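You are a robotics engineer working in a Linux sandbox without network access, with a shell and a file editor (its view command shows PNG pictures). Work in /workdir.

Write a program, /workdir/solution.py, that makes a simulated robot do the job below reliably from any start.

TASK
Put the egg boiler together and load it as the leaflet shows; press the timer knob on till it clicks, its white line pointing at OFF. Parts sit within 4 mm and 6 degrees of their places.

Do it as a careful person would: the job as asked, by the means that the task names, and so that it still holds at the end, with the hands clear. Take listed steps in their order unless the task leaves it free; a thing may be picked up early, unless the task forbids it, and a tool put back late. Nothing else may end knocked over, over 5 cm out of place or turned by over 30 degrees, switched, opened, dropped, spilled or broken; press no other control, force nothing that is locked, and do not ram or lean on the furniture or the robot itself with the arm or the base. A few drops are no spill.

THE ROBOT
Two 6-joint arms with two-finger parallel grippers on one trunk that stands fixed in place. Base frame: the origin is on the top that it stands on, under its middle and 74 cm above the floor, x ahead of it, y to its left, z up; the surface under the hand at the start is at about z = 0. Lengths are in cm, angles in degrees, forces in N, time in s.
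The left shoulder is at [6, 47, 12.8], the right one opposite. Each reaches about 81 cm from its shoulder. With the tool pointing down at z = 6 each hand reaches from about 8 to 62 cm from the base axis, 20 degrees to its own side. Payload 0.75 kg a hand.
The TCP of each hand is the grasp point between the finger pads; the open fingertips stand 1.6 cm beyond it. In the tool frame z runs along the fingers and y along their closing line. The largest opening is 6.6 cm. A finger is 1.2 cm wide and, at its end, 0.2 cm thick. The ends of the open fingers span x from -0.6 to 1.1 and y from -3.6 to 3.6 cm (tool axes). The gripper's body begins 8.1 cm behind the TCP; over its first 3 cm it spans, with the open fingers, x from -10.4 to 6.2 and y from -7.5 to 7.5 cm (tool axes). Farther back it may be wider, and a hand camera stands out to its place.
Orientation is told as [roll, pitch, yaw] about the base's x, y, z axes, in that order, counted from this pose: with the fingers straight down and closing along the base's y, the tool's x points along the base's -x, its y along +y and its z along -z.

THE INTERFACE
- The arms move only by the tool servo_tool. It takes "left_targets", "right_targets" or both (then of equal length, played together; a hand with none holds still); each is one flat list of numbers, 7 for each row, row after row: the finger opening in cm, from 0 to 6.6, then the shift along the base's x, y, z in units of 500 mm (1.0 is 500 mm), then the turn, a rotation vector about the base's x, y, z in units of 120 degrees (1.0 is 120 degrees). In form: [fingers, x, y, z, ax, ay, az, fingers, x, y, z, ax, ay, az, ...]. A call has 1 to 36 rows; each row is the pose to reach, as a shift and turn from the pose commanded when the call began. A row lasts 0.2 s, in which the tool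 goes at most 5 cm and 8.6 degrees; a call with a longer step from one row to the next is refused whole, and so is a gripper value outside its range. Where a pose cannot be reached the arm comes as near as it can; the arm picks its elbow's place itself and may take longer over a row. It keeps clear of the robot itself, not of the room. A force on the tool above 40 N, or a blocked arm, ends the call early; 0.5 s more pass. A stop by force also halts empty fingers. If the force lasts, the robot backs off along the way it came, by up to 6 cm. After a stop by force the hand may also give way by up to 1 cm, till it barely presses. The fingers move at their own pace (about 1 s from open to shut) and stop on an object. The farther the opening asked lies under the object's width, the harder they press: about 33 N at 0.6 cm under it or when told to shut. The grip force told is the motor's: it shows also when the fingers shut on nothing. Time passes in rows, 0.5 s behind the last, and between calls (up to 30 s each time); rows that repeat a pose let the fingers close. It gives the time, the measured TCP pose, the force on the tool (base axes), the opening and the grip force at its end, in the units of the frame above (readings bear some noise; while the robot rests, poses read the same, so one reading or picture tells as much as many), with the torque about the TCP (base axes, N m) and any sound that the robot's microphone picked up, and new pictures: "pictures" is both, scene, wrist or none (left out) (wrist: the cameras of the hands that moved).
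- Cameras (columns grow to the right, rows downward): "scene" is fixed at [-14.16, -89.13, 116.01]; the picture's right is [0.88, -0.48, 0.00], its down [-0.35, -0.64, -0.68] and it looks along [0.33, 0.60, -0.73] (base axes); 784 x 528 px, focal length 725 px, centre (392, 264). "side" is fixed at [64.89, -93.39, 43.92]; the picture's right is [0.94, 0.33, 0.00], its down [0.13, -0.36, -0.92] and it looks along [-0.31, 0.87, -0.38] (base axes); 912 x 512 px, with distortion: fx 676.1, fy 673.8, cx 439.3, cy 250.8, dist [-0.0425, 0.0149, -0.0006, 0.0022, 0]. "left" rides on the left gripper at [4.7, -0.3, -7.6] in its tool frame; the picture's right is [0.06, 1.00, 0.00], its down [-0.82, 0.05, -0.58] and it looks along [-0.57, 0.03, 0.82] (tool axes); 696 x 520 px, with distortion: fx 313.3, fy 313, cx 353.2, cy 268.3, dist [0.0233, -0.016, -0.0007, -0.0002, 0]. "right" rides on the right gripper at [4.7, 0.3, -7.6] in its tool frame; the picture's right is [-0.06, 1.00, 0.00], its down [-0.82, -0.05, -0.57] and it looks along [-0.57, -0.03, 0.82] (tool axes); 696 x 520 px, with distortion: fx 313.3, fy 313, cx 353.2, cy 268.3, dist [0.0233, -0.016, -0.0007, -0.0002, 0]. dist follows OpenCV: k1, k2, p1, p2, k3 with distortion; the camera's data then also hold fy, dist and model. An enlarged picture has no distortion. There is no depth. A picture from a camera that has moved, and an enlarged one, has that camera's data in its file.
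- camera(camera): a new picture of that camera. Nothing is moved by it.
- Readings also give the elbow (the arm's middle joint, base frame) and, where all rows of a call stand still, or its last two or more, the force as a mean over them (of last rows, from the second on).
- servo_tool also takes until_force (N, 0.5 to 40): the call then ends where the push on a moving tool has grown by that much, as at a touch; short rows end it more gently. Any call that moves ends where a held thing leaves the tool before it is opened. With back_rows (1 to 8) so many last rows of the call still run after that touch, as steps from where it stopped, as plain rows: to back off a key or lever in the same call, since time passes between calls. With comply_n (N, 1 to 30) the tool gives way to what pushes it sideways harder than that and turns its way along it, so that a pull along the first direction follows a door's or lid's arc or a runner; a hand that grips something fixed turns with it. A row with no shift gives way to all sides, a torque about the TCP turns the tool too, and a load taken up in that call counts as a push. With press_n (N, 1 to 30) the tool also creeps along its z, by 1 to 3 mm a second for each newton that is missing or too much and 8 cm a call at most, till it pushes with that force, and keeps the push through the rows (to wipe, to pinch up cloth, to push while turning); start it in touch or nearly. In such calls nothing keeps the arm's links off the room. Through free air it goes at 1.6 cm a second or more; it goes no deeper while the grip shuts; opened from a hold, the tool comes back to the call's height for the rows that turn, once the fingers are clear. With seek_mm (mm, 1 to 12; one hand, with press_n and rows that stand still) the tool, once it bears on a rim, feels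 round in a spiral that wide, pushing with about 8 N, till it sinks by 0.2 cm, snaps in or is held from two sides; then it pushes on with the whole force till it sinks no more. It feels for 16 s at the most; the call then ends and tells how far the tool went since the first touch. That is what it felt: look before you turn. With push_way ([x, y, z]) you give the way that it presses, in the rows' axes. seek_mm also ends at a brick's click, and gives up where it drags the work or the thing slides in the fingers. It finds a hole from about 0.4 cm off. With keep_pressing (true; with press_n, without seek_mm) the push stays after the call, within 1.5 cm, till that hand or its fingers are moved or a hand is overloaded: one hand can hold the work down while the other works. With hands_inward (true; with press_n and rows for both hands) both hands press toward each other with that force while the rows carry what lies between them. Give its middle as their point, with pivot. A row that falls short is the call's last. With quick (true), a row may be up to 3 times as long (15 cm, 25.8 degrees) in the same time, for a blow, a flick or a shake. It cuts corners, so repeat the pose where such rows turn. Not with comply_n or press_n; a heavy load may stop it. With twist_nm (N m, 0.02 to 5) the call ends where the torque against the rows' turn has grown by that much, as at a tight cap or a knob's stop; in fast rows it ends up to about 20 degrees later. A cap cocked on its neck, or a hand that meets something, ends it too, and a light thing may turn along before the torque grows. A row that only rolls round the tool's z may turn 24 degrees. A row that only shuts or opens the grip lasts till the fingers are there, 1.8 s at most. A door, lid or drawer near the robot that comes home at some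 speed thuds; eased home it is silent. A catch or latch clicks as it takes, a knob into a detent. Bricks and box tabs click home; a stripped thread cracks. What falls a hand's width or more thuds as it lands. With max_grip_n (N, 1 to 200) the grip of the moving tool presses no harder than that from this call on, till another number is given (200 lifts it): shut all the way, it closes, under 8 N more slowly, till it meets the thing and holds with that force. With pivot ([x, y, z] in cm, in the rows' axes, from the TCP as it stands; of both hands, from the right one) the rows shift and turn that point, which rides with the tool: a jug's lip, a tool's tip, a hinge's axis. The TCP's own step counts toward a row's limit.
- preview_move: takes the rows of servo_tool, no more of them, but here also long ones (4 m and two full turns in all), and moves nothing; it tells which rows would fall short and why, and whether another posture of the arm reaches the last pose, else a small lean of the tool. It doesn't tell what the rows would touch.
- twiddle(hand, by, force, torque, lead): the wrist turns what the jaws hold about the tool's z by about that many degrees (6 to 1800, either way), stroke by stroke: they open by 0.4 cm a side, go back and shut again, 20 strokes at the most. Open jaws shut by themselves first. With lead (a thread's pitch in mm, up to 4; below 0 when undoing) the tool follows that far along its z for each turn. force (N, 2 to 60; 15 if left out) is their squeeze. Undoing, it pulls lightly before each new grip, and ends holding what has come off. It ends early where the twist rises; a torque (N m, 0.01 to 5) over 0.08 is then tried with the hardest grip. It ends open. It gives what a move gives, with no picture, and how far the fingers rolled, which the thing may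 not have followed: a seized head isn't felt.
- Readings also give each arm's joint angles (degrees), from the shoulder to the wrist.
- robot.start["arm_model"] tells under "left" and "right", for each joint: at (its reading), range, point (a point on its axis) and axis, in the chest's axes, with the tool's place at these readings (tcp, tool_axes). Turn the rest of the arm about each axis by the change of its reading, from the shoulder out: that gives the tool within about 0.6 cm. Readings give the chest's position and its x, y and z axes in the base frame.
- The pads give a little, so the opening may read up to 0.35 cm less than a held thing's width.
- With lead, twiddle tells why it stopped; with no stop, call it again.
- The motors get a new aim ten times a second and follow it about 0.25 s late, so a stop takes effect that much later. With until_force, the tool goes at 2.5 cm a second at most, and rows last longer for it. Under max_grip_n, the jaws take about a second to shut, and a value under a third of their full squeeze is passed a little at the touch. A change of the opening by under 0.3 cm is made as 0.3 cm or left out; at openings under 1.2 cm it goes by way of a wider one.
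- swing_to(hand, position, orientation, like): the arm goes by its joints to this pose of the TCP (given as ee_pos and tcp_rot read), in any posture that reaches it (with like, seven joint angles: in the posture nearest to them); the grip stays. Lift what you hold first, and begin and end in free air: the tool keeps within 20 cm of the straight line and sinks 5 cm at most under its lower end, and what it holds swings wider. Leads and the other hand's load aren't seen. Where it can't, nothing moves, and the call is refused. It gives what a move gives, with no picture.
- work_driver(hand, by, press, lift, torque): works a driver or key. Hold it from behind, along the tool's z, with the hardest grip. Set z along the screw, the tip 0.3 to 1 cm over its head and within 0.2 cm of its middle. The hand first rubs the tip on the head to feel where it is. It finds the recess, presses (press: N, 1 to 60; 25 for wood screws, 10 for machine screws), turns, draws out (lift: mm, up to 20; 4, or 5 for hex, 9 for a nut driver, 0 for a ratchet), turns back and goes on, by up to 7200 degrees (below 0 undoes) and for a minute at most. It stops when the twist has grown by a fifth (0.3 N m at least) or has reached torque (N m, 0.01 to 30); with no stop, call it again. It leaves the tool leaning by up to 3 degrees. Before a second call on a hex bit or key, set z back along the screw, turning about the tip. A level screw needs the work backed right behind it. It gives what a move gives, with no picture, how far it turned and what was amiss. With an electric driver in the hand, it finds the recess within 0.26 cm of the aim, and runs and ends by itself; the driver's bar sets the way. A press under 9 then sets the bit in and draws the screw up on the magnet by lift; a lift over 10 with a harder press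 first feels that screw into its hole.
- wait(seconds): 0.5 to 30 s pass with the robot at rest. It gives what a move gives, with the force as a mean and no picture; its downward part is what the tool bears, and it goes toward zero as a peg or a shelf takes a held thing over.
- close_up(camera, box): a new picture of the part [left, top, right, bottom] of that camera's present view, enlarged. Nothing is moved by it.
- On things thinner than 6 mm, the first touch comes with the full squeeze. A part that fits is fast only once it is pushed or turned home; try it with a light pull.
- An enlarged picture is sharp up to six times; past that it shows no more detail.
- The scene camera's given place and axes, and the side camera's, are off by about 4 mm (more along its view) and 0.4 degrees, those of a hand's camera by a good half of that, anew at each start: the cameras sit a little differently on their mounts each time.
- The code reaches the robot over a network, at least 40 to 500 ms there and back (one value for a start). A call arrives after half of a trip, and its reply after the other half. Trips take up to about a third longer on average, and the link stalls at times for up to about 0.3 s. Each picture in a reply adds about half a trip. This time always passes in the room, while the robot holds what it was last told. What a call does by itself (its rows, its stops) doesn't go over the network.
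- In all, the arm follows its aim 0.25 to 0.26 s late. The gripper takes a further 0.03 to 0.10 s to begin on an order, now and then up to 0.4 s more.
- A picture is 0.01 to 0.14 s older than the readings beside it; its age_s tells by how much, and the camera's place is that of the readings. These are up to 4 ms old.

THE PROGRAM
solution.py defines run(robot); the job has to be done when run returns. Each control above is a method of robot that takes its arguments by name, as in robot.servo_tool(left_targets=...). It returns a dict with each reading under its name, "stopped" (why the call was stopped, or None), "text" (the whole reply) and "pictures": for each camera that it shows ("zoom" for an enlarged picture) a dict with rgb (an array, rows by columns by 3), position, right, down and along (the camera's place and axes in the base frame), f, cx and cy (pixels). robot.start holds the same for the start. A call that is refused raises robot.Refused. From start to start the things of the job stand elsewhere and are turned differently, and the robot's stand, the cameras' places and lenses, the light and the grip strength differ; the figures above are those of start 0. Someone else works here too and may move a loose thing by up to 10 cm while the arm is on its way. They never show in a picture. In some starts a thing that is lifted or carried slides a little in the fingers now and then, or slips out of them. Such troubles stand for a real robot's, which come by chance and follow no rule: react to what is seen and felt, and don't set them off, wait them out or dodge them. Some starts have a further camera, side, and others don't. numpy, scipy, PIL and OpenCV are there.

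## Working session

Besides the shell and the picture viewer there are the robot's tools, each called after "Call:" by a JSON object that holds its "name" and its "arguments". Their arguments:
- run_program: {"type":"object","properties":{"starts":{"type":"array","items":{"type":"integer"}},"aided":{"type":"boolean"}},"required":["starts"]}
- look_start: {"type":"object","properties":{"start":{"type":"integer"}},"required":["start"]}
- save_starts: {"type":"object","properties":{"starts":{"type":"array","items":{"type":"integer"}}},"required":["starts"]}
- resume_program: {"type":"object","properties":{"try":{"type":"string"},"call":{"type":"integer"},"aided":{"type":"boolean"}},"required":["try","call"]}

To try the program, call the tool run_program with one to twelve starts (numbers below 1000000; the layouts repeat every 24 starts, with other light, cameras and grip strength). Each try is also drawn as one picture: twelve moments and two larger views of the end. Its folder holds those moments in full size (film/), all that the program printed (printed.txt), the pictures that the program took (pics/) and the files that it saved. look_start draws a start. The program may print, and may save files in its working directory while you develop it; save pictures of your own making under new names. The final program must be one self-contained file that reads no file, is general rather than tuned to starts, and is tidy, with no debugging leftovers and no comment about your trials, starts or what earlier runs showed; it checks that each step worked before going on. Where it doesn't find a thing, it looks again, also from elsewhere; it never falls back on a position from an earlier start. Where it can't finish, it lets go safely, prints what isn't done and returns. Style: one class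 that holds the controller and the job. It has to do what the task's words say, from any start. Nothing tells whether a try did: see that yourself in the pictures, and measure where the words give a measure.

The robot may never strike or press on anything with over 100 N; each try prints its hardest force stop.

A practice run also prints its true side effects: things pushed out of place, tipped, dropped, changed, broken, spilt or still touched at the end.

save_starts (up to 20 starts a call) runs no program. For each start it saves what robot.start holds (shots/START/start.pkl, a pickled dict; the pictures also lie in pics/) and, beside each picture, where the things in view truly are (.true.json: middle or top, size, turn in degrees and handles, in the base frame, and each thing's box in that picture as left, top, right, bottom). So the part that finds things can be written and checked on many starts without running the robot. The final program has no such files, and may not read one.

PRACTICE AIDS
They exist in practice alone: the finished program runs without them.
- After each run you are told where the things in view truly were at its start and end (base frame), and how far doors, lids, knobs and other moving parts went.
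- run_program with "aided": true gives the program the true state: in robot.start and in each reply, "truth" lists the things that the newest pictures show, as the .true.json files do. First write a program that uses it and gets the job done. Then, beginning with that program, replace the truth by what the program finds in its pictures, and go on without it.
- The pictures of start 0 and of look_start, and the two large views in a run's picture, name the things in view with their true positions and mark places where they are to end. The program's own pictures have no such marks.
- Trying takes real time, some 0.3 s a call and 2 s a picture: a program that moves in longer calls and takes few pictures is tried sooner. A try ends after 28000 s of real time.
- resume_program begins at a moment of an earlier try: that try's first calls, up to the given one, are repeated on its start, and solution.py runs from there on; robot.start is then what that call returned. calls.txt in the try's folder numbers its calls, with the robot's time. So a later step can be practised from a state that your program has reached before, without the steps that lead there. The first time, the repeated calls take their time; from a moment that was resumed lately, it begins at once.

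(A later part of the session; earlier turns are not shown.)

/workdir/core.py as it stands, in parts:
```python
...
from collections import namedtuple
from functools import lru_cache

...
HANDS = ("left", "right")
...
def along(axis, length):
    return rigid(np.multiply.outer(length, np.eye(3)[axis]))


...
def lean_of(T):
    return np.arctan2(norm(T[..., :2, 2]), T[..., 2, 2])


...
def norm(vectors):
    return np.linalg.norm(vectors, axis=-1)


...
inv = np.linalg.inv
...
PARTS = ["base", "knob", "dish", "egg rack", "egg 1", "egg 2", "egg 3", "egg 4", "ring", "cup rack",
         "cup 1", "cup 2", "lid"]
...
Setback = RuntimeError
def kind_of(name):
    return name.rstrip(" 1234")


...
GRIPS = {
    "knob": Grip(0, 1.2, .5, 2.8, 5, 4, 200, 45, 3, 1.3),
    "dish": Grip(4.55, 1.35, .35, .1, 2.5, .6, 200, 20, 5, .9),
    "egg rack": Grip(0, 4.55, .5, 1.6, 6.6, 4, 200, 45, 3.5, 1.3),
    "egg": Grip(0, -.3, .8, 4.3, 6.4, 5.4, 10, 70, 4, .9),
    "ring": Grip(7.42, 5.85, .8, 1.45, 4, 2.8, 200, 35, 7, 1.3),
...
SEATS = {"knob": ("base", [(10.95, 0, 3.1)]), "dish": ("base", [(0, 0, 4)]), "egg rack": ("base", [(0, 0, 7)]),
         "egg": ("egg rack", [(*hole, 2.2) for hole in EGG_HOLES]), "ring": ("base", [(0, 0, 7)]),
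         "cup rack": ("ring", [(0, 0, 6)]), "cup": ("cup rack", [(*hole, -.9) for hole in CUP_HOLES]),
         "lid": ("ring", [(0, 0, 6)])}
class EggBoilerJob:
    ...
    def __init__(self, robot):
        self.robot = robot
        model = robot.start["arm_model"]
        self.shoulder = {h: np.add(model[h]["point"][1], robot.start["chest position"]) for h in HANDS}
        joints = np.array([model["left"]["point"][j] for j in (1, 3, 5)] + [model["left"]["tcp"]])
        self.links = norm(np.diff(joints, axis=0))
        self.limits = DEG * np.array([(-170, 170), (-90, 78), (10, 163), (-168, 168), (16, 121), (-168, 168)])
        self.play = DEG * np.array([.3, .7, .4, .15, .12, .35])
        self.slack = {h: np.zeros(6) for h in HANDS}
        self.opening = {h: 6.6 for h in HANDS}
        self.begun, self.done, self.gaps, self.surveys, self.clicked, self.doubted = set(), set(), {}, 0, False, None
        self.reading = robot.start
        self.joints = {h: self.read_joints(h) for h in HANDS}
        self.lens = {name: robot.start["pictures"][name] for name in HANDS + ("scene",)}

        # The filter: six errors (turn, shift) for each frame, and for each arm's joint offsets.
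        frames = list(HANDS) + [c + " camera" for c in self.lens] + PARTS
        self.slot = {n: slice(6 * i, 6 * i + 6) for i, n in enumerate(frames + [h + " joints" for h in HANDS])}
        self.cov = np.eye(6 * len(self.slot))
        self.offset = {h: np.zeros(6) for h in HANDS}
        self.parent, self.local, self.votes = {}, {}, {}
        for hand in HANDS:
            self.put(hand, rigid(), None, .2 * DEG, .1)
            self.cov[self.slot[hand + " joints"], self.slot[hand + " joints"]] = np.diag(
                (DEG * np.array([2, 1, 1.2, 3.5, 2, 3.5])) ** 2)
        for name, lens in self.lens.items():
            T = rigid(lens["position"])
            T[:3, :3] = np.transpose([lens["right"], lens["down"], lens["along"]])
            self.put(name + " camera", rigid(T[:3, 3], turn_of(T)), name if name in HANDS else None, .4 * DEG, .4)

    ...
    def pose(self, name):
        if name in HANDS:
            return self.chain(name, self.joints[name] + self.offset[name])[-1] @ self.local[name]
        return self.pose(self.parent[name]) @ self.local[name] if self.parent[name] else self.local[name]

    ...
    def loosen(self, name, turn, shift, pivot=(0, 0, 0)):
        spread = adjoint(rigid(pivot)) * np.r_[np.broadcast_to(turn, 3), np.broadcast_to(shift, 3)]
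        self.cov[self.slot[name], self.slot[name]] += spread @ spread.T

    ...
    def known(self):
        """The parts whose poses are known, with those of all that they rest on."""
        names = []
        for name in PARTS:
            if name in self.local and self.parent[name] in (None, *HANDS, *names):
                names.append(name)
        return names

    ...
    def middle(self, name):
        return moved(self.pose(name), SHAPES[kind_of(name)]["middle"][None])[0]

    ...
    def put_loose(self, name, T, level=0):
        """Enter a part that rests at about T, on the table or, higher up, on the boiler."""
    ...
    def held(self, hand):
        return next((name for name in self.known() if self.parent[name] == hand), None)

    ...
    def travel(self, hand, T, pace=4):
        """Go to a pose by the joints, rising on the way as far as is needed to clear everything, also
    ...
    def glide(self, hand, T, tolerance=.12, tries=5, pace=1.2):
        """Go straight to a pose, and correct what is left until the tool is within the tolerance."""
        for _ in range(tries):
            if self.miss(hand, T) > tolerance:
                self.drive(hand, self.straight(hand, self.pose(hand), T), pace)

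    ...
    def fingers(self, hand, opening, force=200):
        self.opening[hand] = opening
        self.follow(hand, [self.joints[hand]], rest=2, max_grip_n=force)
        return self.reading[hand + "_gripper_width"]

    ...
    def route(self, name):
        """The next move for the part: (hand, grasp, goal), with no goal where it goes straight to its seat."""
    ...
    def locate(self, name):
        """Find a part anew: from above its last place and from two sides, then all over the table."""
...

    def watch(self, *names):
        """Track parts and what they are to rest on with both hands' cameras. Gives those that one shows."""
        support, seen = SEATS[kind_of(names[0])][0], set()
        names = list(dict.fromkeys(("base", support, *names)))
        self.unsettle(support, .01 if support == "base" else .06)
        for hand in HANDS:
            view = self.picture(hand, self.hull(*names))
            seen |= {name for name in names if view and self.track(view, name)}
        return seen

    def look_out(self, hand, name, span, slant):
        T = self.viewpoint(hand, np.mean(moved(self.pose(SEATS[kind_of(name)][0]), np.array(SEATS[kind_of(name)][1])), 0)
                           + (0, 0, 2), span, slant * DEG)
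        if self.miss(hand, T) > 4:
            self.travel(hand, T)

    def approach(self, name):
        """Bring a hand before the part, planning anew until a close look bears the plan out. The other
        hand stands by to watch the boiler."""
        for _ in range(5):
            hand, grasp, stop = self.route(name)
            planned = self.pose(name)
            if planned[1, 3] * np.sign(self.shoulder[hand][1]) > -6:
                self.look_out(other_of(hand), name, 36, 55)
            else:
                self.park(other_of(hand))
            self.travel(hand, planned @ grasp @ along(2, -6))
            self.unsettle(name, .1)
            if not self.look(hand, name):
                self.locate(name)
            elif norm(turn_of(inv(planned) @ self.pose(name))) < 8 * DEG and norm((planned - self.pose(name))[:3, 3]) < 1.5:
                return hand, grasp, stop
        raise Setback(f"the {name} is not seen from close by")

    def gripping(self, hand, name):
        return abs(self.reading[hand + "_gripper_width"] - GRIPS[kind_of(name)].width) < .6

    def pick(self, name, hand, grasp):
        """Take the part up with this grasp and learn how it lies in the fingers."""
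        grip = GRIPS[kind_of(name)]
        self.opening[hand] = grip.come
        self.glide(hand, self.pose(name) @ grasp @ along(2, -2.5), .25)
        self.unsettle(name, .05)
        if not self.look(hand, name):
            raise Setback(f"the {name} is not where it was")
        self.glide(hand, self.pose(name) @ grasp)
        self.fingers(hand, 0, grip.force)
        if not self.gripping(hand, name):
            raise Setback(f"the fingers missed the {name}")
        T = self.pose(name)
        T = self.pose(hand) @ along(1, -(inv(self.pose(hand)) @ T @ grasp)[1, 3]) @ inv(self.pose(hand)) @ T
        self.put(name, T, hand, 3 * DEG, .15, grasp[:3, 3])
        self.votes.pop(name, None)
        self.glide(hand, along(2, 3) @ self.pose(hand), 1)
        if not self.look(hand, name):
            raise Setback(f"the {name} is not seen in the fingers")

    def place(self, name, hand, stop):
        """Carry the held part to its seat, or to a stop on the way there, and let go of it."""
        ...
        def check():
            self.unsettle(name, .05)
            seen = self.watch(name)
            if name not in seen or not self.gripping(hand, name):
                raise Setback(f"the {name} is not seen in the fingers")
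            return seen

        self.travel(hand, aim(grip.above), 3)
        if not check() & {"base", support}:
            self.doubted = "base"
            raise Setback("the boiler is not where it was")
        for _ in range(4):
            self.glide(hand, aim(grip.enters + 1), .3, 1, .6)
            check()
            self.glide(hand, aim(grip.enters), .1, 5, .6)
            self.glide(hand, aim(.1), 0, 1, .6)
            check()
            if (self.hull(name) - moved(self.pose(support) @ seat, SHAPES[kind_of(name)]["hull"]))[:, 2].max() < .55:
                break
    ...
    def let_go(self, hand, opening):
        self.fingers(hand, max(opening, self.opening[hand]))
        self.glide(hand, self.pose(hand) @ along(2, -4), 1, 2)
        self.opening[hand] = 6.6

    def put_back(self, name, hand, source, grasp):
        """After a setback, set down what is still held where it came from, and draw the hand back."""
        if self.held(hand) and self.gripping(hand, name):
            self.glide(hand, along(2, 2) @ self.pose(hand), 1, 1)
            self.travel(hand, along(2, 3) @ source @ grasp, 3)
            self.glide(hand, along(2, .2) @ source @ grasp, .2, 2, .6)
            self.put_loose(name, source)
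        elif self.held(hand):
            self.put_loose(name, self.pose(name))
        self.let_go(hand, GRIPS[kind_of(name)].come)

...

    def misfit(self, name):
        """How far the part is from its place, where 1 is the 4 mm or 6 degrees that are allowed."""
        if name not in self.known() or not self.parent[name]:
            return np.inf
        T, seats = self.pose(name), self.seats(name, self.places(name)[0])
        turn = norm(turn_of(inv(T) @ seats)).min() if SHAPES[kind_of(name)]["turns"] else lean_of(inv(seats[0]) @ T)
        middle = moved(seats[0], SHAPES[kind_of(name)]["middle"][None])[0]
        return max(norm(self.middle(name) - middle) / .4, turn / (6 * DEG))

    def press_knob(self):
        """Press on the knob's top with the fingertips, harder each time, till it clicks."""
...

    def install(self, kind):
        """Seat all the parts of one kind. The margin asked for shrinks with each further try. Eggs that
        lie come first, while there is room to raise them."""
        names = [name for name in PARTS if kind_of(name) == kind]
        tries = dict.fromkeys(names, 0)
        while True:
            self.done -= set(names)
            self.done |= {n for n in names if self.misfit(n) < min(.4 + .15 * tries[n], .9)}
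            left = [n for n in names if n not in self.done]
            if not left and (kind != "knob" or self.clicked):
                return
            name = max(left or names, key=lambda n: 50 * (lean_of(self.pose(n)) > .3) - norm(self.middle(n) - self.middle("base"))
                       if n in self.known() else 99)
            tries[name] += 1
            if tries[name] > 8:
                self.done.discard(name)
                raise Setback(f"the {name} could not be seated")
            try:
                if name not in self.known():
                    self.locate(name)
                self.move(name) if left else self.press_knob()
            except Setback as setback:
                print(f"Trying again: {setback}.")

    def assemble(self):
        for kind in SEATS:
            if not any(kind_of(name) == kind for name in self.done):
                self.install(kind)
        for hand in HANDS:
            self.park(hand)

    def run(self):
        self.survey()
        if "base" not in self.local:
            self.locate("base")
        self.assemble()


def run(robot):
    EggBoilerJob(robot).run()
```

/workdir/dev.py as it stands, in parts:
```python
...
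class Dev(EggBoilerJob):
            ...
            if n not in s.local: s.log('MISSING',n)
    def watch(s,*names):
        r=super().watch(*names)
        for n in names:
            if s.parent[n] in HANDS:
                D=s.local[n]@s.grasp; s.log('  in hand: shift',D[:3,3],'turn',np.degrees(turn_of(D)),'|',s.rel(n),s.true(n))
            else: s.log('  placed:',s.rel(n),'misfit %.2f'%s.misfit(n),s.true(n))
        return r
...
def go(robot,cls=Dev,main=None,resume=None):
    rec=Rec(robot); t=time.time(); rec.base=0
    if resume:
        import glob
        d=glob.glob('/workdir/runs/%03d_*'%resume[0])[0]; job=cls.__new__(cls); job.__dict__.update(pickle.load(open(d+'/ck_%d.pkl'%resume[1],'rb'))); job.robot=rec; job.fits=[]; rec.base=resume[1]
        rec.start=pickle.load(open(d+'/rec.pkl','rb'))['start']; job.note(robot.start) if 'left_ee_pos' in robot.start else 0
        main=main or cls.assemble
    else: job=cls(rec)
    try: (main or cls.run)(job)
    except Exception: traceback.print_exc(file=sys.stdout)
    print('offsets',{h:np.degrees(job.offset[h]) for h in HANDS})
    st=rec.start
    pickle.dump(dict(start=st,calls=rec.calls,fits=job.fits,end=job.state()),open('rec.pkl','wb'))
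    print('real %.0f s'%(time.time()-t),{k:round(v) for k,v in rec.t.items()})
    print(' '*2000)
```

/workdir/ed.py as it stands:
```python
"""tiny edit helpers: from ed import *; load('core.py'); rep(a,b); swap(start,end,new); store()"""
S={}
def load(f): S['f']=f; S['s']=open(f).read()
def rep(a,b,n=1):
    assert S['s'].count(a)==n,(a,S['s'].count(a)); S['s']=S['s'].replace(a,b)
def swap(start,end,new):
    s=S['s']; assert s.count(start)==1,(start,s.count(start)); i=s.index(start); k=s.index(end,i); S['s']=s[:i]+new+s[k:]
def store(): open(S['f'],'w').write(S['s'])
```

```bash
cd /workdir; cp core.py core_v4.py; cat > /tmp/e.py <<'E'
from ed import *
load('core.py')
rep('''        self.begun, self.done, self.gaps, self.surveys, self.clicked, self.doubted = set(), set(), {}, 0, False, None
''','''        self.begun, self.done, self.gaps, self.surveys = set(), set(), {}, 0
        self.clicked, self.hand, self.source = False, "left", None
''')
rep('''            self.doubted = "base"
''','')
rep('''        self.opening[hand] = grip.come
        self.glide(hand, self.pose(name) @ grasp @ along(2, -2.5), .25)''','''        self.opening[hand] = grip.come
        self.begun.add(name)
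        self.glide(hand, self.pose(name) @ grasp @ along(2, -2.5), .25)''')
rep('''        T = self.pose(name)
        T = self.pose(hand) @ along(1, -(inv(self.pose(hand)) @ T @ grasp)[1, 3]) @ inv(self.pose(hand)) @ T
''','''        T = self.source = self.pose(name)
        T = self.pose(hand) @ along(1, -(inv(self.pose(hand)) @ T @ grasp)[1, 3]) @ inv(self.pose(hand)) @ T
        self.clicked &= name != "knob"
''')
rep('''            hand, grasp, stop = self.route(name)
            planned = self.pose(name)
''','''            hand, grasp, stop = self.route(name)
            self.hand, planned = hand, self.pose(name)
''')
swap('''    def put_back(self, name, hand, source, grasp):''','''    def misfit(self''','''    def put_back(self, hand):
        """After a setback, set down what is still held where it came from, and draw the hand back."""
        name = self.held(hand)
        if name and self.gripping(hand, name):
            self.glide(hand, along(2, 2) @ self.pose(hand), 1, 1)
            self.travel(hand, along(2, 3) @ self.source @ inv(self.local[name]), 3)
            self.glide(hand, along(2, .2) @ self.source @ inv(self.local[name]), .2, 2, .6)
        if name:
            self.put_loose(name, self.pose(name))
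        if self.opening[hand] < 6.6:
            self.let_go(hand, GRIPS[kind_of(name)].come if name else self.reading[hand + "_gripper_width"] + 2)

    def move(self, name):
        """Bring the part to its place, or a step nearer to it, and see where it has come to rest."""
        hand, grasp, stop = self.approach(name)
        self.pick(name, hand, grasp)
        self.place(name, hand, stop)
        self.review(name, hand)

    def review(self, name, hand):
        """Look at the boiler and the parts of this kind on it, from further sides if one doesn't show."""
        names = [n for n in self.known() if kind_of(n) == kind_of(name) and self.parent[n]]
        for other in names:
            if other != name:
                self.loosen(other, (.03, .03, 0), .01, (0, 0, -.65))
        unseen = ["base", *names]
        for span, slant in ((28, 30), (34, 55), (32, 5)):
            if unseen:
                self.look_out(hand, name, span, slant)
                seen = self.watch(name, *names)
                unseen = [n for n in unseen if n not in seen]
        for other in unseen:
            self.locate(other)

    def recover(self, name):
        """After a setback, free the hand and see where the part and the boiler are."""
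        self.put_back(self.hand)
        if "base" not in self.local:
            self.locate("base")
        self.locate(name)
        self.review(name, self.hand)

''')
rep('''    def watch(self, *names):
        """Track parts and what they are to rest on with both hands' cameras. Gives those that one shows."""
        support, seen = SEATS[kind_of(names[0])][0], set()
''','''    def watch(self, like, *names):
        """Track parts like this one, and what they are to rest on, with both hands' cameras. Gives
        those that one of them shows."""
        support, seen = SEATS[kind_of(like)][0], set()
''')
rep('''            seen = self.watch(name)
''','''            seen = self.watch(name, name)
''')
rep('''        self.fingers(hand, max(opening, self.opening[hand]))
''','''        self.fingers(hand, min(opening, 6.6))
''')
swap('''    def install(self, kind):''','''def run(robot):''','''    def install(self, kind):
        """Seat all the parts of one kind. The margin asked for shrinks with each further try. Eggs that
        lie come first, while there is room to raise them."""
        names = [name for name in PARTS if kind_of(name) == kind]
        tries, troubled = dict.fromkeys(names, 0), None
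        while True:
            self.done -= set(names)
            self.done |= {n for n in names if self.misfit(n) < min(.4 + .15 * tries[n], .9)}
            left = [n for n in names if n not in self.done]
            if not troubled and not left and (kind != "knob" or self.clicked):
                return
            name = troubled or max(left or names, key=lambda n: 99 if n not in self.known() else
                                   50 * (lean_of(self.pose(n)) > .3) - norm(self.middle(n) - self.middle("base")))
            tries[name] += 1
            if tries[name] > 10:
                self.done.discard(name)
                raise Setback(f"the {name} could not be seated")
            try:
                if troubled or name not in self.known():
                    self.recover(name)
                elif left:
                    self.move(name)
                else:
                    self.press_knob()
                troubled = None
            except (Setback, self.robot.Refused) as setback:
                print(f"Trying again: {setback}.")
                troubled = name

    def assemble(self):
        for kind in SEATS:
            if not any(kind_of(name) == kind for name in self.done):
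                self.install(kind)

    def run(self):
        for step in (self.survey, self.assemble, lambda: self.put_back(self.hand), *(partial(self.park, h) for h in HANDS)):
            try:
                step()
            except (Setback, self.robot.Refused) as setback:
                print(f"Stopping: {setback}.")
        left = [name for name in PARTS[1:] if name not in self.done]
        print("Not in place: " + ", ".join(left) + "." if left else "The egg boiler is put together and loaded.")


''')
rep('from functools import lru_cache','from functools import lru_cache, partial')
rep('''        if name not in self.known() or not self.parent[name]:
            return np.inf''','''        if name not in self.known() or self.parent[name] in (None, *HANDS):
            return np.inf''')
store()
load('dev.py')
rep('''    def watch(s,*names):
        r=super().watch(*names)''','''    def watch(s,like,*names):
        r=super().watch(like,*names)''')
rep('main=main or cls.assemble','main=main or cls.run; job.survey=lambda:job.__dict__.pop("survey")')
store()
E
PYTHONPATH=. python3 /tmp/e.py; python3 -c "import dev"
```

```text
(no output)
```

Call:
{"name": "run_program", "arguments": {"starts": [12,14,0,17,3,7,20,22], "aided": true}}

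```text
start 12: the program ran to its end; ended at 364 s after 226 calls; force stops 0; side effects: none; picture: runs/015_start12/film.png
truly, at the start (base frame, cm): egg boiler base middle [35.1, -0.1, 3.9], turned -86.0 degrees; water dish middle [27.3, -36.9, 1.6], turned 22.0 degrees; red egg rack middle [29.5, 19.2, 3.4], turned -90.0 degrees; white egg middle [19.5, 37.0, 2.9], turned 175.0 degrees; white egg middle [32.0, 40.1, 4.3], turned -90.0 degrees; white egg middle [21.5, 30.5, 3.7], turned -92.0 degrees; white egg middle [32.1, 33.3, 4.3], turned -90.0 degrees; steam ring middle [53.5, 38.8, 4.0], turned 51.0 degrees; white cup rack middle [28.3, -20.4, 3.1], turned -90.0 degrees; poaching cup middle [41.8, 16.7, 2.2], turned -119.0 degrees; poaching cup middle [50.2, 15.3, 2.2], turned -90.0 degrees; boiler lid middle [52.5, -40.8, 4.8], turned -129.0 degrees; timer knob middle [51.3, -17.3, 1.7], turned -57.0 degrees; green drying board middle [37.7, 27.7, 1.2], turned -90.0 degrees; green drying board middle [36.6, -28.5, 0.4], turned -90.0 degrees; egg boiler leaflet middle [65.7, 0.6, 13.3], turned -89.0 degrees
truly, at the end (base frame, cm): egg boiler base middle [30.6, -0.1, 3.9], turned -85.0 degrees; water dish middle [27.3, -36.9, 1.6], turned 22.0 degrees; red egg rack middle [29.5, 19.2, 3.4], turned -90.0 degrees; white egg middle [19.5, 37.0, 2.9], turned 175.0 degrees; white egg middle [32.0, 40.1, 4.3], turned -90.0 degrees; white egg middle [21.5, 30.5, 3.7], turned -92.0 degrees; white egg middle [32.1, 33.3, 4.3], turned -90.0 degrees; steam ring middle [53.5, 38.8, 4.0], turned 51.0 degrees; white cup rack middle [28.3, -20.4, 3.1], turned -90.0 degrees; poaching cup middle [41.8, 16.7, 2.2], turned -119.0 degrees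; poaching cup middle [50.2, 15.3, 2.2], turned -90.0 degrees; boiler lid middle [52.5, -40.8, 4.8], turned -129.0 degrees; timer knob middle [22.4, -0.8, 3.9], turned -90.0 degrees; red napkin middle [30.8, -57.1, 2.1], its own corners [[31.3, -55.2, 0.1], [40.4, -59.5, 0.2], [37.2, -49.0, 0.1], [20.7, -53.4, 0.1]], 33% lying open; green drying board middle [36.6, -28.5, 0.4], turned -90.0 degrees; green drying board middle [37.7, 27.7, 1.2], turned -90.0 degrees
] travel left [25.98 43.   27.79] q [-10. -17.  93.  -2. 104.   4.] miss [ 0.06  0.19 -1.4 ] 4.2s cpu 0.0
[226 z85] travel right [ 25.98 -43.    27.79] q [ 11. -17.  95.   2. 102.   1.] miss [-0.2  -0.08 -0.5 ] 3.4s cpu 0.0
Not in place: knob, dish, egg rack, egg 1, egg 2, egg 3, egg 4, ring, cup rack, cup 1, cup 2, lid.
offsets {'left': array([ 0.1 , -0.24,  0.1 ,  0.32, -0.17, -2.61]), 'right': array([ 0.68, -0.1 , -0.09, -1.9 , -0.78, -0.98])}
real 542 s {'servo_tool': 351, 'close_up': 104}

start 14: the program ran to its end; ended at 649 s after 413 calls; force stops 0; side effects: none; picture: runs/015_start14/film.png
truly, at the start (base frame, cm): egg boiler base middle [35.7, 1.2, 3.9], turned -92.0 degrees; water dish middle [26.6, -39.3, 1.6], turned 148.0 degrees; red egg rack middle [29.3, 19.5, 3.4], turned -90.0 degrees; white egg middle [25.1, 40.4, 4.3], turned -90.0 degrees; white egg middle [31.9, 40.4, 4.3], turned -90.0 degrees; white egg middle [18.2, 21.1, 2.9], turned 5.0 degrees; white egg middle [31.9, 33.6, 4.3], turned -90.0 degrees; steam ring middle [44.8, 45.9, 4.1], turned 95.0 degrees; white cup rack middle [29.3, -19.8, 3.1], turned -90.0 degrees; poaching cup middle [43.5, 21.0, 2.2], turned -90.0 degrees; poaching cup middle [50.0, 15.5, 2.2], turned -90.0 degrees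; boiler lid middle [45.0, -35.5, 5.0], turned -90.0 degrees; timer knob middle [48.4, -17.7, 1.7], turned -75.0 degrees; red napkin middle [30.8, -57.2, 2.1], its own corners [[31.3, -55.2, 0.1], [40.4, -59.6, 0.2], [37.1, -49.0, 0.1], [20.7, -53.4, 0.1]], 33% lying open; green drying board middle [37.5, -28.0, 0.4], turned -90.0 degrees; green drying board middle [37.5, 28.0, 1.2], turned -90.0 degrees
truly, at the end (base frame, cm): egg boiler base middle [35.7, 1.2, 3.9], turned -92.0 degrees; water dish middle [38.2, 1.1, 4.8], turned -137.0 degrees; red egg rack middle [38.3, 1.3, 9.6], turned -91.0 degrees; white egg middle [35.3, 4.4, 9.2], turned -125.0 degrees; white egg middle [41.5, 4.3, 9.2], turned -178.0 degrees; white egg middle [41.4, -1.9, 9.2], turned 14.0 degrees; white egg middle [35.2, -1.8, 9.1], turned -31.0 degrees; steam ring middle [38.3, 1.1, 10.4], turned 34.0 degrees; white cup rack middle [38.3, 1.0, 15.3], turned -91.0 degrees; poaching cup middle [38.3, 5.1, 13.6], turned -111.0 degrees; poaching cup middle [38.2, -3.1, 13.6], turned -119.0 degrees; boiler lid middle [38.3, 1.0, 17.2], turned -63.0 degrees; timer knob middle [27.5, 1.5, 3.9], turned -91.0 degrees; red napkin middle [30.8, -57.2, 2.1], its own corners [[31.3, -55.2, 0.1], [40.4, -59.6, 0.2], [37.1, -49.0, 0.1], [20.7, -53.4, 0.1]], 33% lying open; green drying board middle [37.5, 28.0, 1.2], turned -90.0 degrees; green drying board middle [37.5, -28.0, 0.4], turned -90.0 degrees
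.29 TRUE [-0.11  0.11 17.2 ] tilt 0 yaw 29.0
[412 z171] travel left [25.99 43.   27.8 ] q [ -8. -18.  95.  -5. 104.  -1.] miss [ 0.14 -0.39 -1.16] 4.9s cpu 0.0
[413 z171] travel right [ 25.99 -43.    27.8 ] q [ 11. -19.  95.  -0. 103.   1.] miss [ 0.36  0.3  -1.2 ] 3.8s cpu 0.0
The egg boiler is put together and loaded.
offsets {'left': array([-1.94,  0.29, -0.25,  5.19, -1.73,  1.23]), 'right': array([-0.3 ,  0.06, -0.66,  0.57, -0.41, -1.17])}
real 1073 s {'servo_tool': 694, 'close_up': 253}

start 0: the program ran to its end; ended at 471 s after 302 calls; force stops 0; side effects: none; picture: runs/015_start0/film.png
truly, at the start (base frame, cm): egg boiler base middle [37.0, 0.0, 3.9], turned -90.0 degrees; water dish middle [26.2, -39.7, 1.6], turned 11.0 degrees; red egg rack middle [29.3, 19.5, 3.4], turned -90.0 degrees; white egg middle [19.3, 47.0, 2.1], turned -174.0 degrees; white egg middle [31.9, 40.4, 4.3], turned -90.0 degrees; white egg middle [17.3, 30.6, 2.2], turned 89.0 degrees; white egg middle [31.9, 33.6, 4.3], turned -90.0 degrees; steam ring middle [50.9, 42.9, 4.0], turned -137.0 degrees; white cup rack middle [27.4, -19.5, 3.1], turned -90.0 degrees; poaching cup middle [43.5, 21.0, 2.2], turned -90.0 degrees; poaching cup middle [45.2, 13.2, 2.2], turned 102.0 degrees; boiler lid middle [50.6, -36.0, 5.0], turned 55.0 degrees; timer knob middle [40.7, -12.2, 1.7], turned -37.0 degrees; green drying board middle [37.5, 28.0, 1.2], turned -90.0 degrees; green drying board middle [35.7, -27.7, 0.4], turned -90.0 degrees; egg boiler leaflet middle [66.6, -1.6, 13.3], turned -90.0 degrees
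truly, at the end (base frame, cm): egg boiler base middle [37.0, 0.0, 3.9], turned -90.0 degrees; water dish middle [39.5, 0.0, 4.8], turned 71.0 degrees; red egg rack middle [39.7, 0.0, 9.6], turned -90.0 degrees; white egg middle [19.3, 47.0, 2.1], turned -174.0 degrees; white egg middle [31.9, 40.4, 4.3], turned -90.0 degrees; white egg middle [17.5, 30.8, 2.1], turned 79.0 degrees; white egg middle [31.9, 33.6, 4.3], turned -90.0 degrees; steam ring middle [50.9, 42.9, 4.0], turned -137.0 degrees; white cup rack middle [27.4, -19.5, 3.1], turned -90.0 degrees; poaching cup middle [43.5, 21.0, 2.2], turned -90.0 degrees; poaching cup middle [45.2, 13.2, 2.2], turned 102.0 degrees; boiler lid middle [50.6, -36.0, 5.0], turned 55.0 degrees; timer knob middle [28.7, 0.0, 3.9], turned -94.0 degrees; red napkin middle [30.8, -57.2, 2.1], its own corners [[31.3, -55.2, 0.1], [40.4, -59.6, 0.2], [37.1, -49.0, 0.1], [20.7, -53.4, 0.1]], 33% lying open; green drying board middle [37.5, 28.0, 1.2], turned -90.0 degrees; green drying board middle [35.7, -27.7, 0.4], turned -90.0 degrees
ld not be seated.
[301 z115] travel left [26.  43.  27.8] q [-12. -17.  95.   1. 101.   1.] miss [ 0.07  0.08 -0.33] 4.4s cpu 0.0
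[302 z115] travel right [ 26.  -43.   27.8] q [ 13. -18.  95.  -3. 102.   4.] miss [ 0.29 -0.21 -0.99] 3.2s cpu 0.0
Not in place: egg 1, egg 2, egg 3, egg 4, ring, cup rack, cup 1, cup 2, lid.
offsets {'left': array([ 0.58, -0.37,  0.39, -0.64, -0.09, -1.57]), 'right': array([-0.98, -0.34,  0.02,  2.72, -0.44, -4.28])}
real 676 s {'servo_tool': 438, 'close_up': 132}

start 17: the program ran to its end; ended at 197 s after 135 calls; force stops 0; side effects: none; picture: runs/015_start17/film.png
truly, at the start (base frame, cm): egg boiler base middle [35.8, -0.2, 3.9], turned 83.0 degrees; water dish middle [27.5, -38.0, 1.6], turned -90.0 degrees; red egg rack middle [29.3, 19.5, 3.4], turned -90.0 degrees; white egg middle [15.1, 35.3, 2.2], turned -83.0 degrees; white egg middle [31.9, 40.4, 4.3], turned -90.0 degrees; white egg middle [17.6, 28.8, 2.9], turned -29.0 degrees; white egg middle [31.9, 33.6, 4.3], turned -90.0 degrees; steam ring middle [48.4, 41.0, 4.1], turned -118.0 degrees; white cup rack middle [29.3, -19.8, 3.1], turned -90.0 degrees; poaching cup middle [40.8, 20.0, 2.2], turned 174.0 degrees; poaching cup middle [50.0, 15.5, 2.2], turned -90.0 degrees; boiler lid middle [50.7, -32.1, 5.0], turned -170.0 degrees; timer knob middle [51.0, -19.4, 1.7], turned -82.0 degrees; green drying board middle [37.5, 28.0, 1.2], turned -90.0 degrees; green drying board middle [37.5, -28.0, 0.4], turned -90.0 degrees; egg boiler leaflet middle [66.6, 1.4, 13.3], turned -89.0 degrees
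truly, at the end (base frame, cm): egg boiler base middle [35.8, -0.2, 3.9], turned 83.0 degrees; water dish middle [27.5, -38.0, 1.6], turned -90.0 degrees; red egg rack middle [29.3, 19.5, 3.4], turned -90.0 degrees; white egg middle [15.1, 35.3, 2.2], turned -83.0 degrees; white egg middle [31.9, 40.4, 4.3], turned -90.0 degrees; white egg middle [17.6, 28.8, 2.9], turned -29.0 degrees; white egg middle [31.9, 33.6, 4.3], turned -90.0 degrees; steam ring middle [48.4, 41.0, 4.1], turned -118.0 degrees; white cup rack middle [29.3, -19.8, 3.1], turned -90.0 degrees; poaching cup middle [40.8, 20.0, 2.2], turned 174.0 degrees; poaching cup middle [50.0, 15.5, 2.2], turned -90.0 degrees; boiler lid middle [50.7, -32.1, 5.0], turned -170.0 degrees; timer knob middle [44.0, -1.2, 4.0], turned 81.0 degrees; green drying board middle [37.5, 28.0, 1.2], turned -90.0 degrees; green drying board middle [37.5, -28.0, 0.4], turned -90.0 degrees; egg boiler leaflet middle [66.6, 1.4, 13.3], turned -89.0 degrees
 False ['right hand out of reach, approached as far as the arm can: row 2 (row 2: joint 3, 5 at its end (1 is at the shoulder); short by 2.1 cm and 2.0 degrees)', 'stops so far: 2']
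Stopping: the right arm was stopped: None.
Not in place: knob, dish, egg rack, egg 1, egg 2, egg 3, egg 4, ring, cup rack, cup 1, cup 2, lid.
offsets {'left': array([ 0.14, -0.31,  0.16, -0.4 ,  0.42, -5.54]), 'right': array([-1.35,  0.33, -1.16,  1.92,  2.77,  3.16])}
real 324 s {'servo_tool': 163, 'close_up': 74}

start 3: the program ran to its end; ended at 432 s after 210 calls; force stops 0; side effects: none; picture: runs/015_start3/film.png
truly, at the start (base frame, cm): egg boiler base middle [37.0, 0.0, 3.9], turned -90.0 degrees; water dish middle [25.4, -40.3, 1.6], turned 2.0 degrees; red egg rack middle [28.5, 19.3, 3.4], turned -92.0 degrees; white egg middle [16.8, 35.2, 2.2], turned -90.0 degrees; white egg middle [31.8, 40.1, 4.3], turned -92.0 degrees; white egg middle [24.8, 33.5, 4.3], turned -92.0 degrees; white egg middle [31.6, 33.3, 4.3], turned -92.0 degrees; steam ring middle [48.9, 39.0, 4.1], turned 15.0 degrees; white cup rack middle [27.5, -20.4, 3.1], turned -88.0 degrees; poaching cup middle [42.8, 20.3, 2.2], turned -92.0 degrees; poaching cup middle [49.1, 14.6, 2.2], turned -92.0 degrees; boiler lid middle [43.8, -35.5, 5.0], turned -88.0 degrees; timer knob middle [39.1, -17.7, 1.7], turned 68.0 degrees; green drying board middle [37.0, 27.5, 1.2], turned -92.0 degrees; green drying board middle [36.0, -28.3, 0.4], turned -88.0 degrees; egg boiler leaflet middle [66.5, 5.2, 13.3], turned -90.0 degrees
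truly, at the end (base frame, cm): egg boiler base middle [37.0, 0.0, 3.9], turned -90.0 degrees; water dish middle [39.5, 0.1, 4.8], turned 73.0 degrees; red egg rack middle [39.6, 0.1, 9.6], turned -90.0 degrees; white egg middle [16.8, 35.2, 2.2], turned -90.0 degrees; white egg middle [31.8, 40.1, 4.3], turned -92.0 degrees; white egg middle [24.8, 33.5, 4.3], turned -92.0 degrees; white egg middle [31.6, 33.3, 4.3], turned -92.0 degrees; steam ring middle [48.9, 39.0, 4.1], turned 15.0 degrees; white cup rack middle [27.5, -20.4, 3.1], turned -88.0 degrees; poaching cup middle [42.8, 20.3, 2.2], turned -92.0 degrees; poaching cup middle [49.1, 14.6, 2.2], turned -92.0 degrees; boiler lid middle [43.8, -35.5, 5.0], turned -88.0 degrees; timer knob middle [28.7, 0.0, 3.9], turned -88.0 degrees; red napkin middle [30.8, -57.2, 2.1], its own corners [[31.3, -55.2, 0.1], [40.4, -59.6, 0.2], [37.1, -49.0, 0.1], [20.7, -53.4, 0.1]], 33% lying open; green drying board middle [37.0, 27.5, 1.2], turned -92.0 degrees; green drying board middle [36.0, -28.3, 0.4], turned -88.0 degrees
ot be seated.
[209 z94] travel left [26.   42.99 27.82] q [-13. -17.  95.   1. 100.   0.] miss [ 0.08  0.14 -0.37] 5.6s cpu 0.0
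[210 z94] travel right [ 26.   -43.01  27.82] q [ 10. -18.  95.   3. 103.   2.] miss [ 0.19 -0.07 -0.9 ] 3.5s cpu 0.0
Not in place: egg 1, egg 2, egg 3, egg 4, ring, cup rack, cup 1, cup 2, lid.
offsets {'left': array([ 0.91, -0.71,  0.68, -0.92,  0.77, -0.76]), 'right': array([ 1.44,  0.07, -0.41, -2.59, -1.25, -2.21])}
real 590 s {'servo_tool': 324, 'close_up': 143}

start 7: the program ran to its end; ended at 292 s after 197 calls; force stops 0; side effects: none; picture: runs/015_start7/film.png
truly, at the start (base frame, cm): egg boiler base middle [40.3, 5.0, 3.9], turned -87.0 degrees; water dish middle [27.4, -31.3, 1.6], turned 17.0 degrees; red egg rack middle [29.3, 24.5, 3.4], turned -90.0 degrees; white egg middle [25.1, 45.4, 4.3], turned -90.0 degrees; white egg middle [31.9, 45.4, 4.3], turned -90.0 degrees; white egg middle [25.1, 38.6, 4.3], turned -90.0 degrees; white egg middle [31.9, 38.6, 4.3], turned -90.0 degrees; steam ring middle [55.2, 41.6, 4.1], turned 35.0 degrees; white cup rack middle [27.1, -14.7, 3.1], turned -88.0 degrees; poaching cup middle [43.5, 26.0, 2.2], turned -90.0 degrees; poaching cup middle [50.4, 22.9, 2.2], turned 92.0 degrees; boiler lid middle [43.2, -30.0, 5.0], turned -88.0 degrees; timer knob middle [40.0, -9.5, 1.7], turned -63.0 degrees; red napkin middle [30.8, -52.2, 2.1], its own corners [[31.3, -50.2, 0.1], [40.4, -54.6, 0.2], [37.1, -44.0, 0.1], [20.7, -48.4, 0.1]], 33% lying open; green drying board middle [35.5, -22.7, 0.4], turned -88.0 degrees; green drying board middle [37.5, 33.0, 1.2], turned -90.0 degrees
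truly, at the end (base frame, cm): egg boiler base middle [36.5, 4.4, 3.9], turned -86.0 degrees; water dish middle [27.4, -31.3, 1.6], turned 17.0 degrees; red egg rack middle [29.3, 24.5, 3.4], turned -90.0 degrees; white egg middle [25.1, 45.4, 4.3], turned -90.0 degrees; white egg middle [31.9, 45.4, 4.3], turned -90.0 degrees; white egg middle [25.1, 38.6, 4.3], turned -90.0 degrees; white egg middle [31.9, 38.6, 4.3], turned -90.0 degrees; steam ring middle [55.2, 41.6, 4.1], turned 35.0 degrees; white cup rack middle [27.1, -14.7, 3.1], turned -88.0 degrees; poaching cup middle [43.5, 26.0, 2.2], turned -90.0 degrees; poaching cup middle [50.4, 22.9, 2.2], turned 92.0 degrees; boiler lid middle [43.2, -30.0, 5.0], turned -88.0 degrees; timer knob middle [28.3, 3.9, 3.9], turned -80.0 degrees; red napkin middle [30.8, -52.2, 2.1], its own corners [[31.3, -50.2, 0.1], [40.4, -54.6, 0.2], [37.1, -44.0, 0.1], [20.7, -48.4, 0.1]], 33% lying open; green drying board middle [37.5, 33.0, 1.2], turned -90.0 degrees; green drying board middle [35.5, -22.7, 0.4], turned -88.0 degrees
8] travel left [26.   43.01 27.81] q [-11. -18.  95.  -2. 102.   1.] miss [ 0.41 -0.09 -0.85] 4.0s cpu 0.0
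[197 z78] travel right [ 26.   -42.99  27.81] q [ 11. -18.  95.  -0.  99.  -0.] miss [-0.18  0.11 -0.88] 3.3s cpu 0.0
Not in place: knob, dish, egg rack, egg 1, egg 2, egg 3, egg 4, ring, cup rack, cup 1, cup 2, lid.
offsets {'left': array([-1.24, -0.24,  0.34,  2.75,  0.27, -1.25]), 'right': array([-0.02,  0.06, -0.37, -0.35,  2.05,  0.66])}
real 460 s {'servo_tool': 285, 'close_up': 89}

start 20: the program ran to its end; ended at 393 s after 204 calls; force stops 0; side effects: none; picture: runs/015_start20/film.png
truly, at the start (base frame, cm): egg boiler base middle [36.9, -0.5, 3.9], turned -90.0 degrees; water dish middle [24.8, -38.8, 1.6], turned -119.0 degrees; red egg rack middle [29.3, 19.5, 3.4], turned -90.0 degrees; white egg middle [17.9, 37.3, 2.9], turned -142.0 degrees; white egg middle [31.9, 40.4, 4.3], turned -90.0 degrees; white egg middle [18.3, 29.5, 2.9], turned 80.0 degrees; white egg middle [31.9, 33.6, 4.3], turned -90.0 degrees; steam ring middle [43.5, 37.4, 4.2], turned -90.0 degrees; white cup rack middle [31.0, -18.4, 3.1], turned -5.0 degrees; poaching cup middle [43.5, 21.0, 2.2], turned -90.0 degrees; poaching cup middle [50.0, 15.5, 2.2], turned -90.0 degrees; boiler lid middle [50.3, -32.1, 5.0], turned 92.0 degrees; timer knob middle [52.4, -15.3, 1.7], turned -57.0 degrees; green drying board middle [37.5, 28.0, 1.2], turned -90.0 degrees; green drying board middle [37.5, -28.0, 0.4], turned -90.0 degrees; egg boiler leaflet middle [66.8, 2.1, 13.3], turned -90.0 degrees
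truly, at the end (base frame, cm): egg boiler base middle [36.9, -0.5, 3.9], turned -90.0 degrees; water dish middle [39.4, -0.4, 4.8], turned -108.0 degrees; red egg rack middle [39.4, -0.4, 9.6], turned -90.0 degrees; white egg middle [17.9, 37.3, 2.9], turned -142.0 degrees; white egg middle [31.9, 40.4, 4.3], turned -90.0 degrees; white egg middle [18.3, 29.5, 2.9], turned 80.0 degrees; white egg middle [31.9, 33.6, 4.3], turned -90.0 degrees; steam ring middle [43.5, 37.4, 4.2], turned -90.0 degrees; white cup rack middle [31.0, -18.4, 3.1], turned -5.0 degrees; poaching cup middle [43.5, 21.0, 2.2], turned -90.0 degrees; poaching cup middle [50.0, 15.5, 2.2], turned -90.0 degrees; boiler lid middle [50.3, -32.1, 5.0], turned 92.0 degrees; timer knob middle [28.6, -0.5, 3.9], turned -87.0 degrees; red napkin middle [30.8, -57.2, 2.1], its own corners [[31.3, -55.2, 0.1], [40.4, -59.6, 0.2], [37.1, -49.0, 0.1], [20.7, -53.4, 0.1]], 33% lying open; green drying board middle [37.5, 28.0, 1.2], turned -90.0 degrees; green drying board middle [37.5, -28.0, 0.4], turned -90.0 degrees
ot be seated.
[203 z95] travel left [25.99 43.   27.79] q [-12. -17.  96.   2.  99.   1.] miss [-0.14  0.01 -0.3 ] 5.7s cpu 0.0
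[204 z95] travel right [ 25.99 -43.    27.79] q [ 10. -18.  95.   3. 101.  -2.] miss [-0.05  0.06 -0.63] 3.5s cpu 0.0
Not in place: egg 1, egg 2, egg 3, egg 4, ring, cup rack, cup 1, cup 2, lid.
offsets {'left': array([ 0.97, -0.1 , -0.24, -1.87,  2.06, -1.12]), 'right': array([ 0.95,  0.06, -0.04, -2.64,  0.31,  1.96])}
real 541 s {'servo_tool': 300, 'close_up': 141}

start 22: the program ran to its end; ended at 843 s after 493 calls; force stops 0; side effects: none; picture: runs/015_start22/film.png
truly, at the start (base frame, cm): egg boiler base middle [36.2, -5.9, 3.9], turned -87.0 degrees; water dish middle [26.3, -39.9, 1.6], turned 88.0 degrees; red egg rack middle [29.3, 14.5, 3.4], turned -90.0 degrees; white egg middle [17.5, 34.2, 2.9], turned 178.0 degrees; white egg middle [23.5, 39.2, 3.7], turned 92.0 degrees; white egg middle [17.5, 9.2, 2.9], turned -136.0 degrees; white egg middle [31.9, 28.6, 4.3], turned -90.0 degrees; steam ring middle [52.8, 32.5, 4.1], turned 3.0 degrees; white cup rack middle [29.3, -24.8, 3.1], turned -90.0 degrees; poaching cup middle [43.5, 16.0, 2.2], turned -90.0 degrees; poaching cup middle [50.0, 10.5, 2.2], turned -90.0 degrees; boiler lid middle [54.9, -42.7, 4.8], turned 49.0 degrees; timer knob middle [40.6, -25.4, 1.7], turned -3.0 degrees; green drying board middle [37.5, 23.0, 1.2], turned -90.0 degrees; green drying board middle [37.5, -33.0, 0.4], turned -90.0 degrees; egg boiler leaflet middle [66.0, -1.0, 13.3], turned -88.0 degrees
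truly, at the end (base frame, cm): egg boiler base middle [36.2, -5.9, 3.9], turned -87.0 degrees; water dish middle [38.8, -5.8, 4.8], turned 128.0 degrees; red egg rack middle [38.7, -5.7, 9.6], turned -86.0 degrees; white egg middle [41.5, -2.4, 9.2], turned -40.0 degrees; white egg middle [35.3, -2.9, 9.2], turned 61.0 degrees; white egg middle [42.0, -8.6, 9.2], turned 137.0 degrees; white egg middle [35.8, -9.0, 9.2], turned 129.0 degrees; steam ring middle [38.8, -5.8, 10.4], turned -13.0 degrees; white cup rack middle [38.9, -5.7, 15.3], turned -92.0 degrees; poaching cup middle [39.1, -1.5, 13.6], turned -123.0 degrees; poaching cup middle [38.9, -9.7, 13.6], turned -106.0 degrees; boiler lid middle [38.9, -5.6, 17.2], turned 107.0 degrees; timer knob middle [28.0, -6.2, 3.9], turned -88.0 degrees; green drying board middle [37.5, -33.0, 0.4], turned -90.0 degrees; red napkin middle [30.8, -62.1, 2.1], its own corners [[31.3, -60.2, 0.1], [40.4, -64.5, 0.2], [37.2, -54.0, 0.1], [20.7, -58.4, 0.1]], 33% lying open; green drying board middle [37.5, 23.0, 1.2], turned -90.0 degrees
4 TRUE [-0.21 -0.16 17.2 ] tilt 0 yaw -166.0
[492 z203] travel left [26.01 43.   27.8 ] q [-11. -18.  95.   0. 102.  -2.] miss [ 0.11 -0.18 -1.  ] 5.1s cpu 0.0
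[493 z203] travel right [ 26.01 -43.    27.8 ] q [ 12. -19.  95.  -1. 102.  -7.] miss [ 0.57  0.05 -1.14] 3.4s cpu 0.0
The egg boiler is put together and loaded.
offsets {'left': array([ 0.25, -0.27,  0.32, -0.22, -0.2 ,  2.75]), 'right': array([-0.4 , -0.13, -0.14,  0.9 ,  0.19,  7.1 ])}
real 1244 s {'servo_tool': 823, 'close_up': 272}
```

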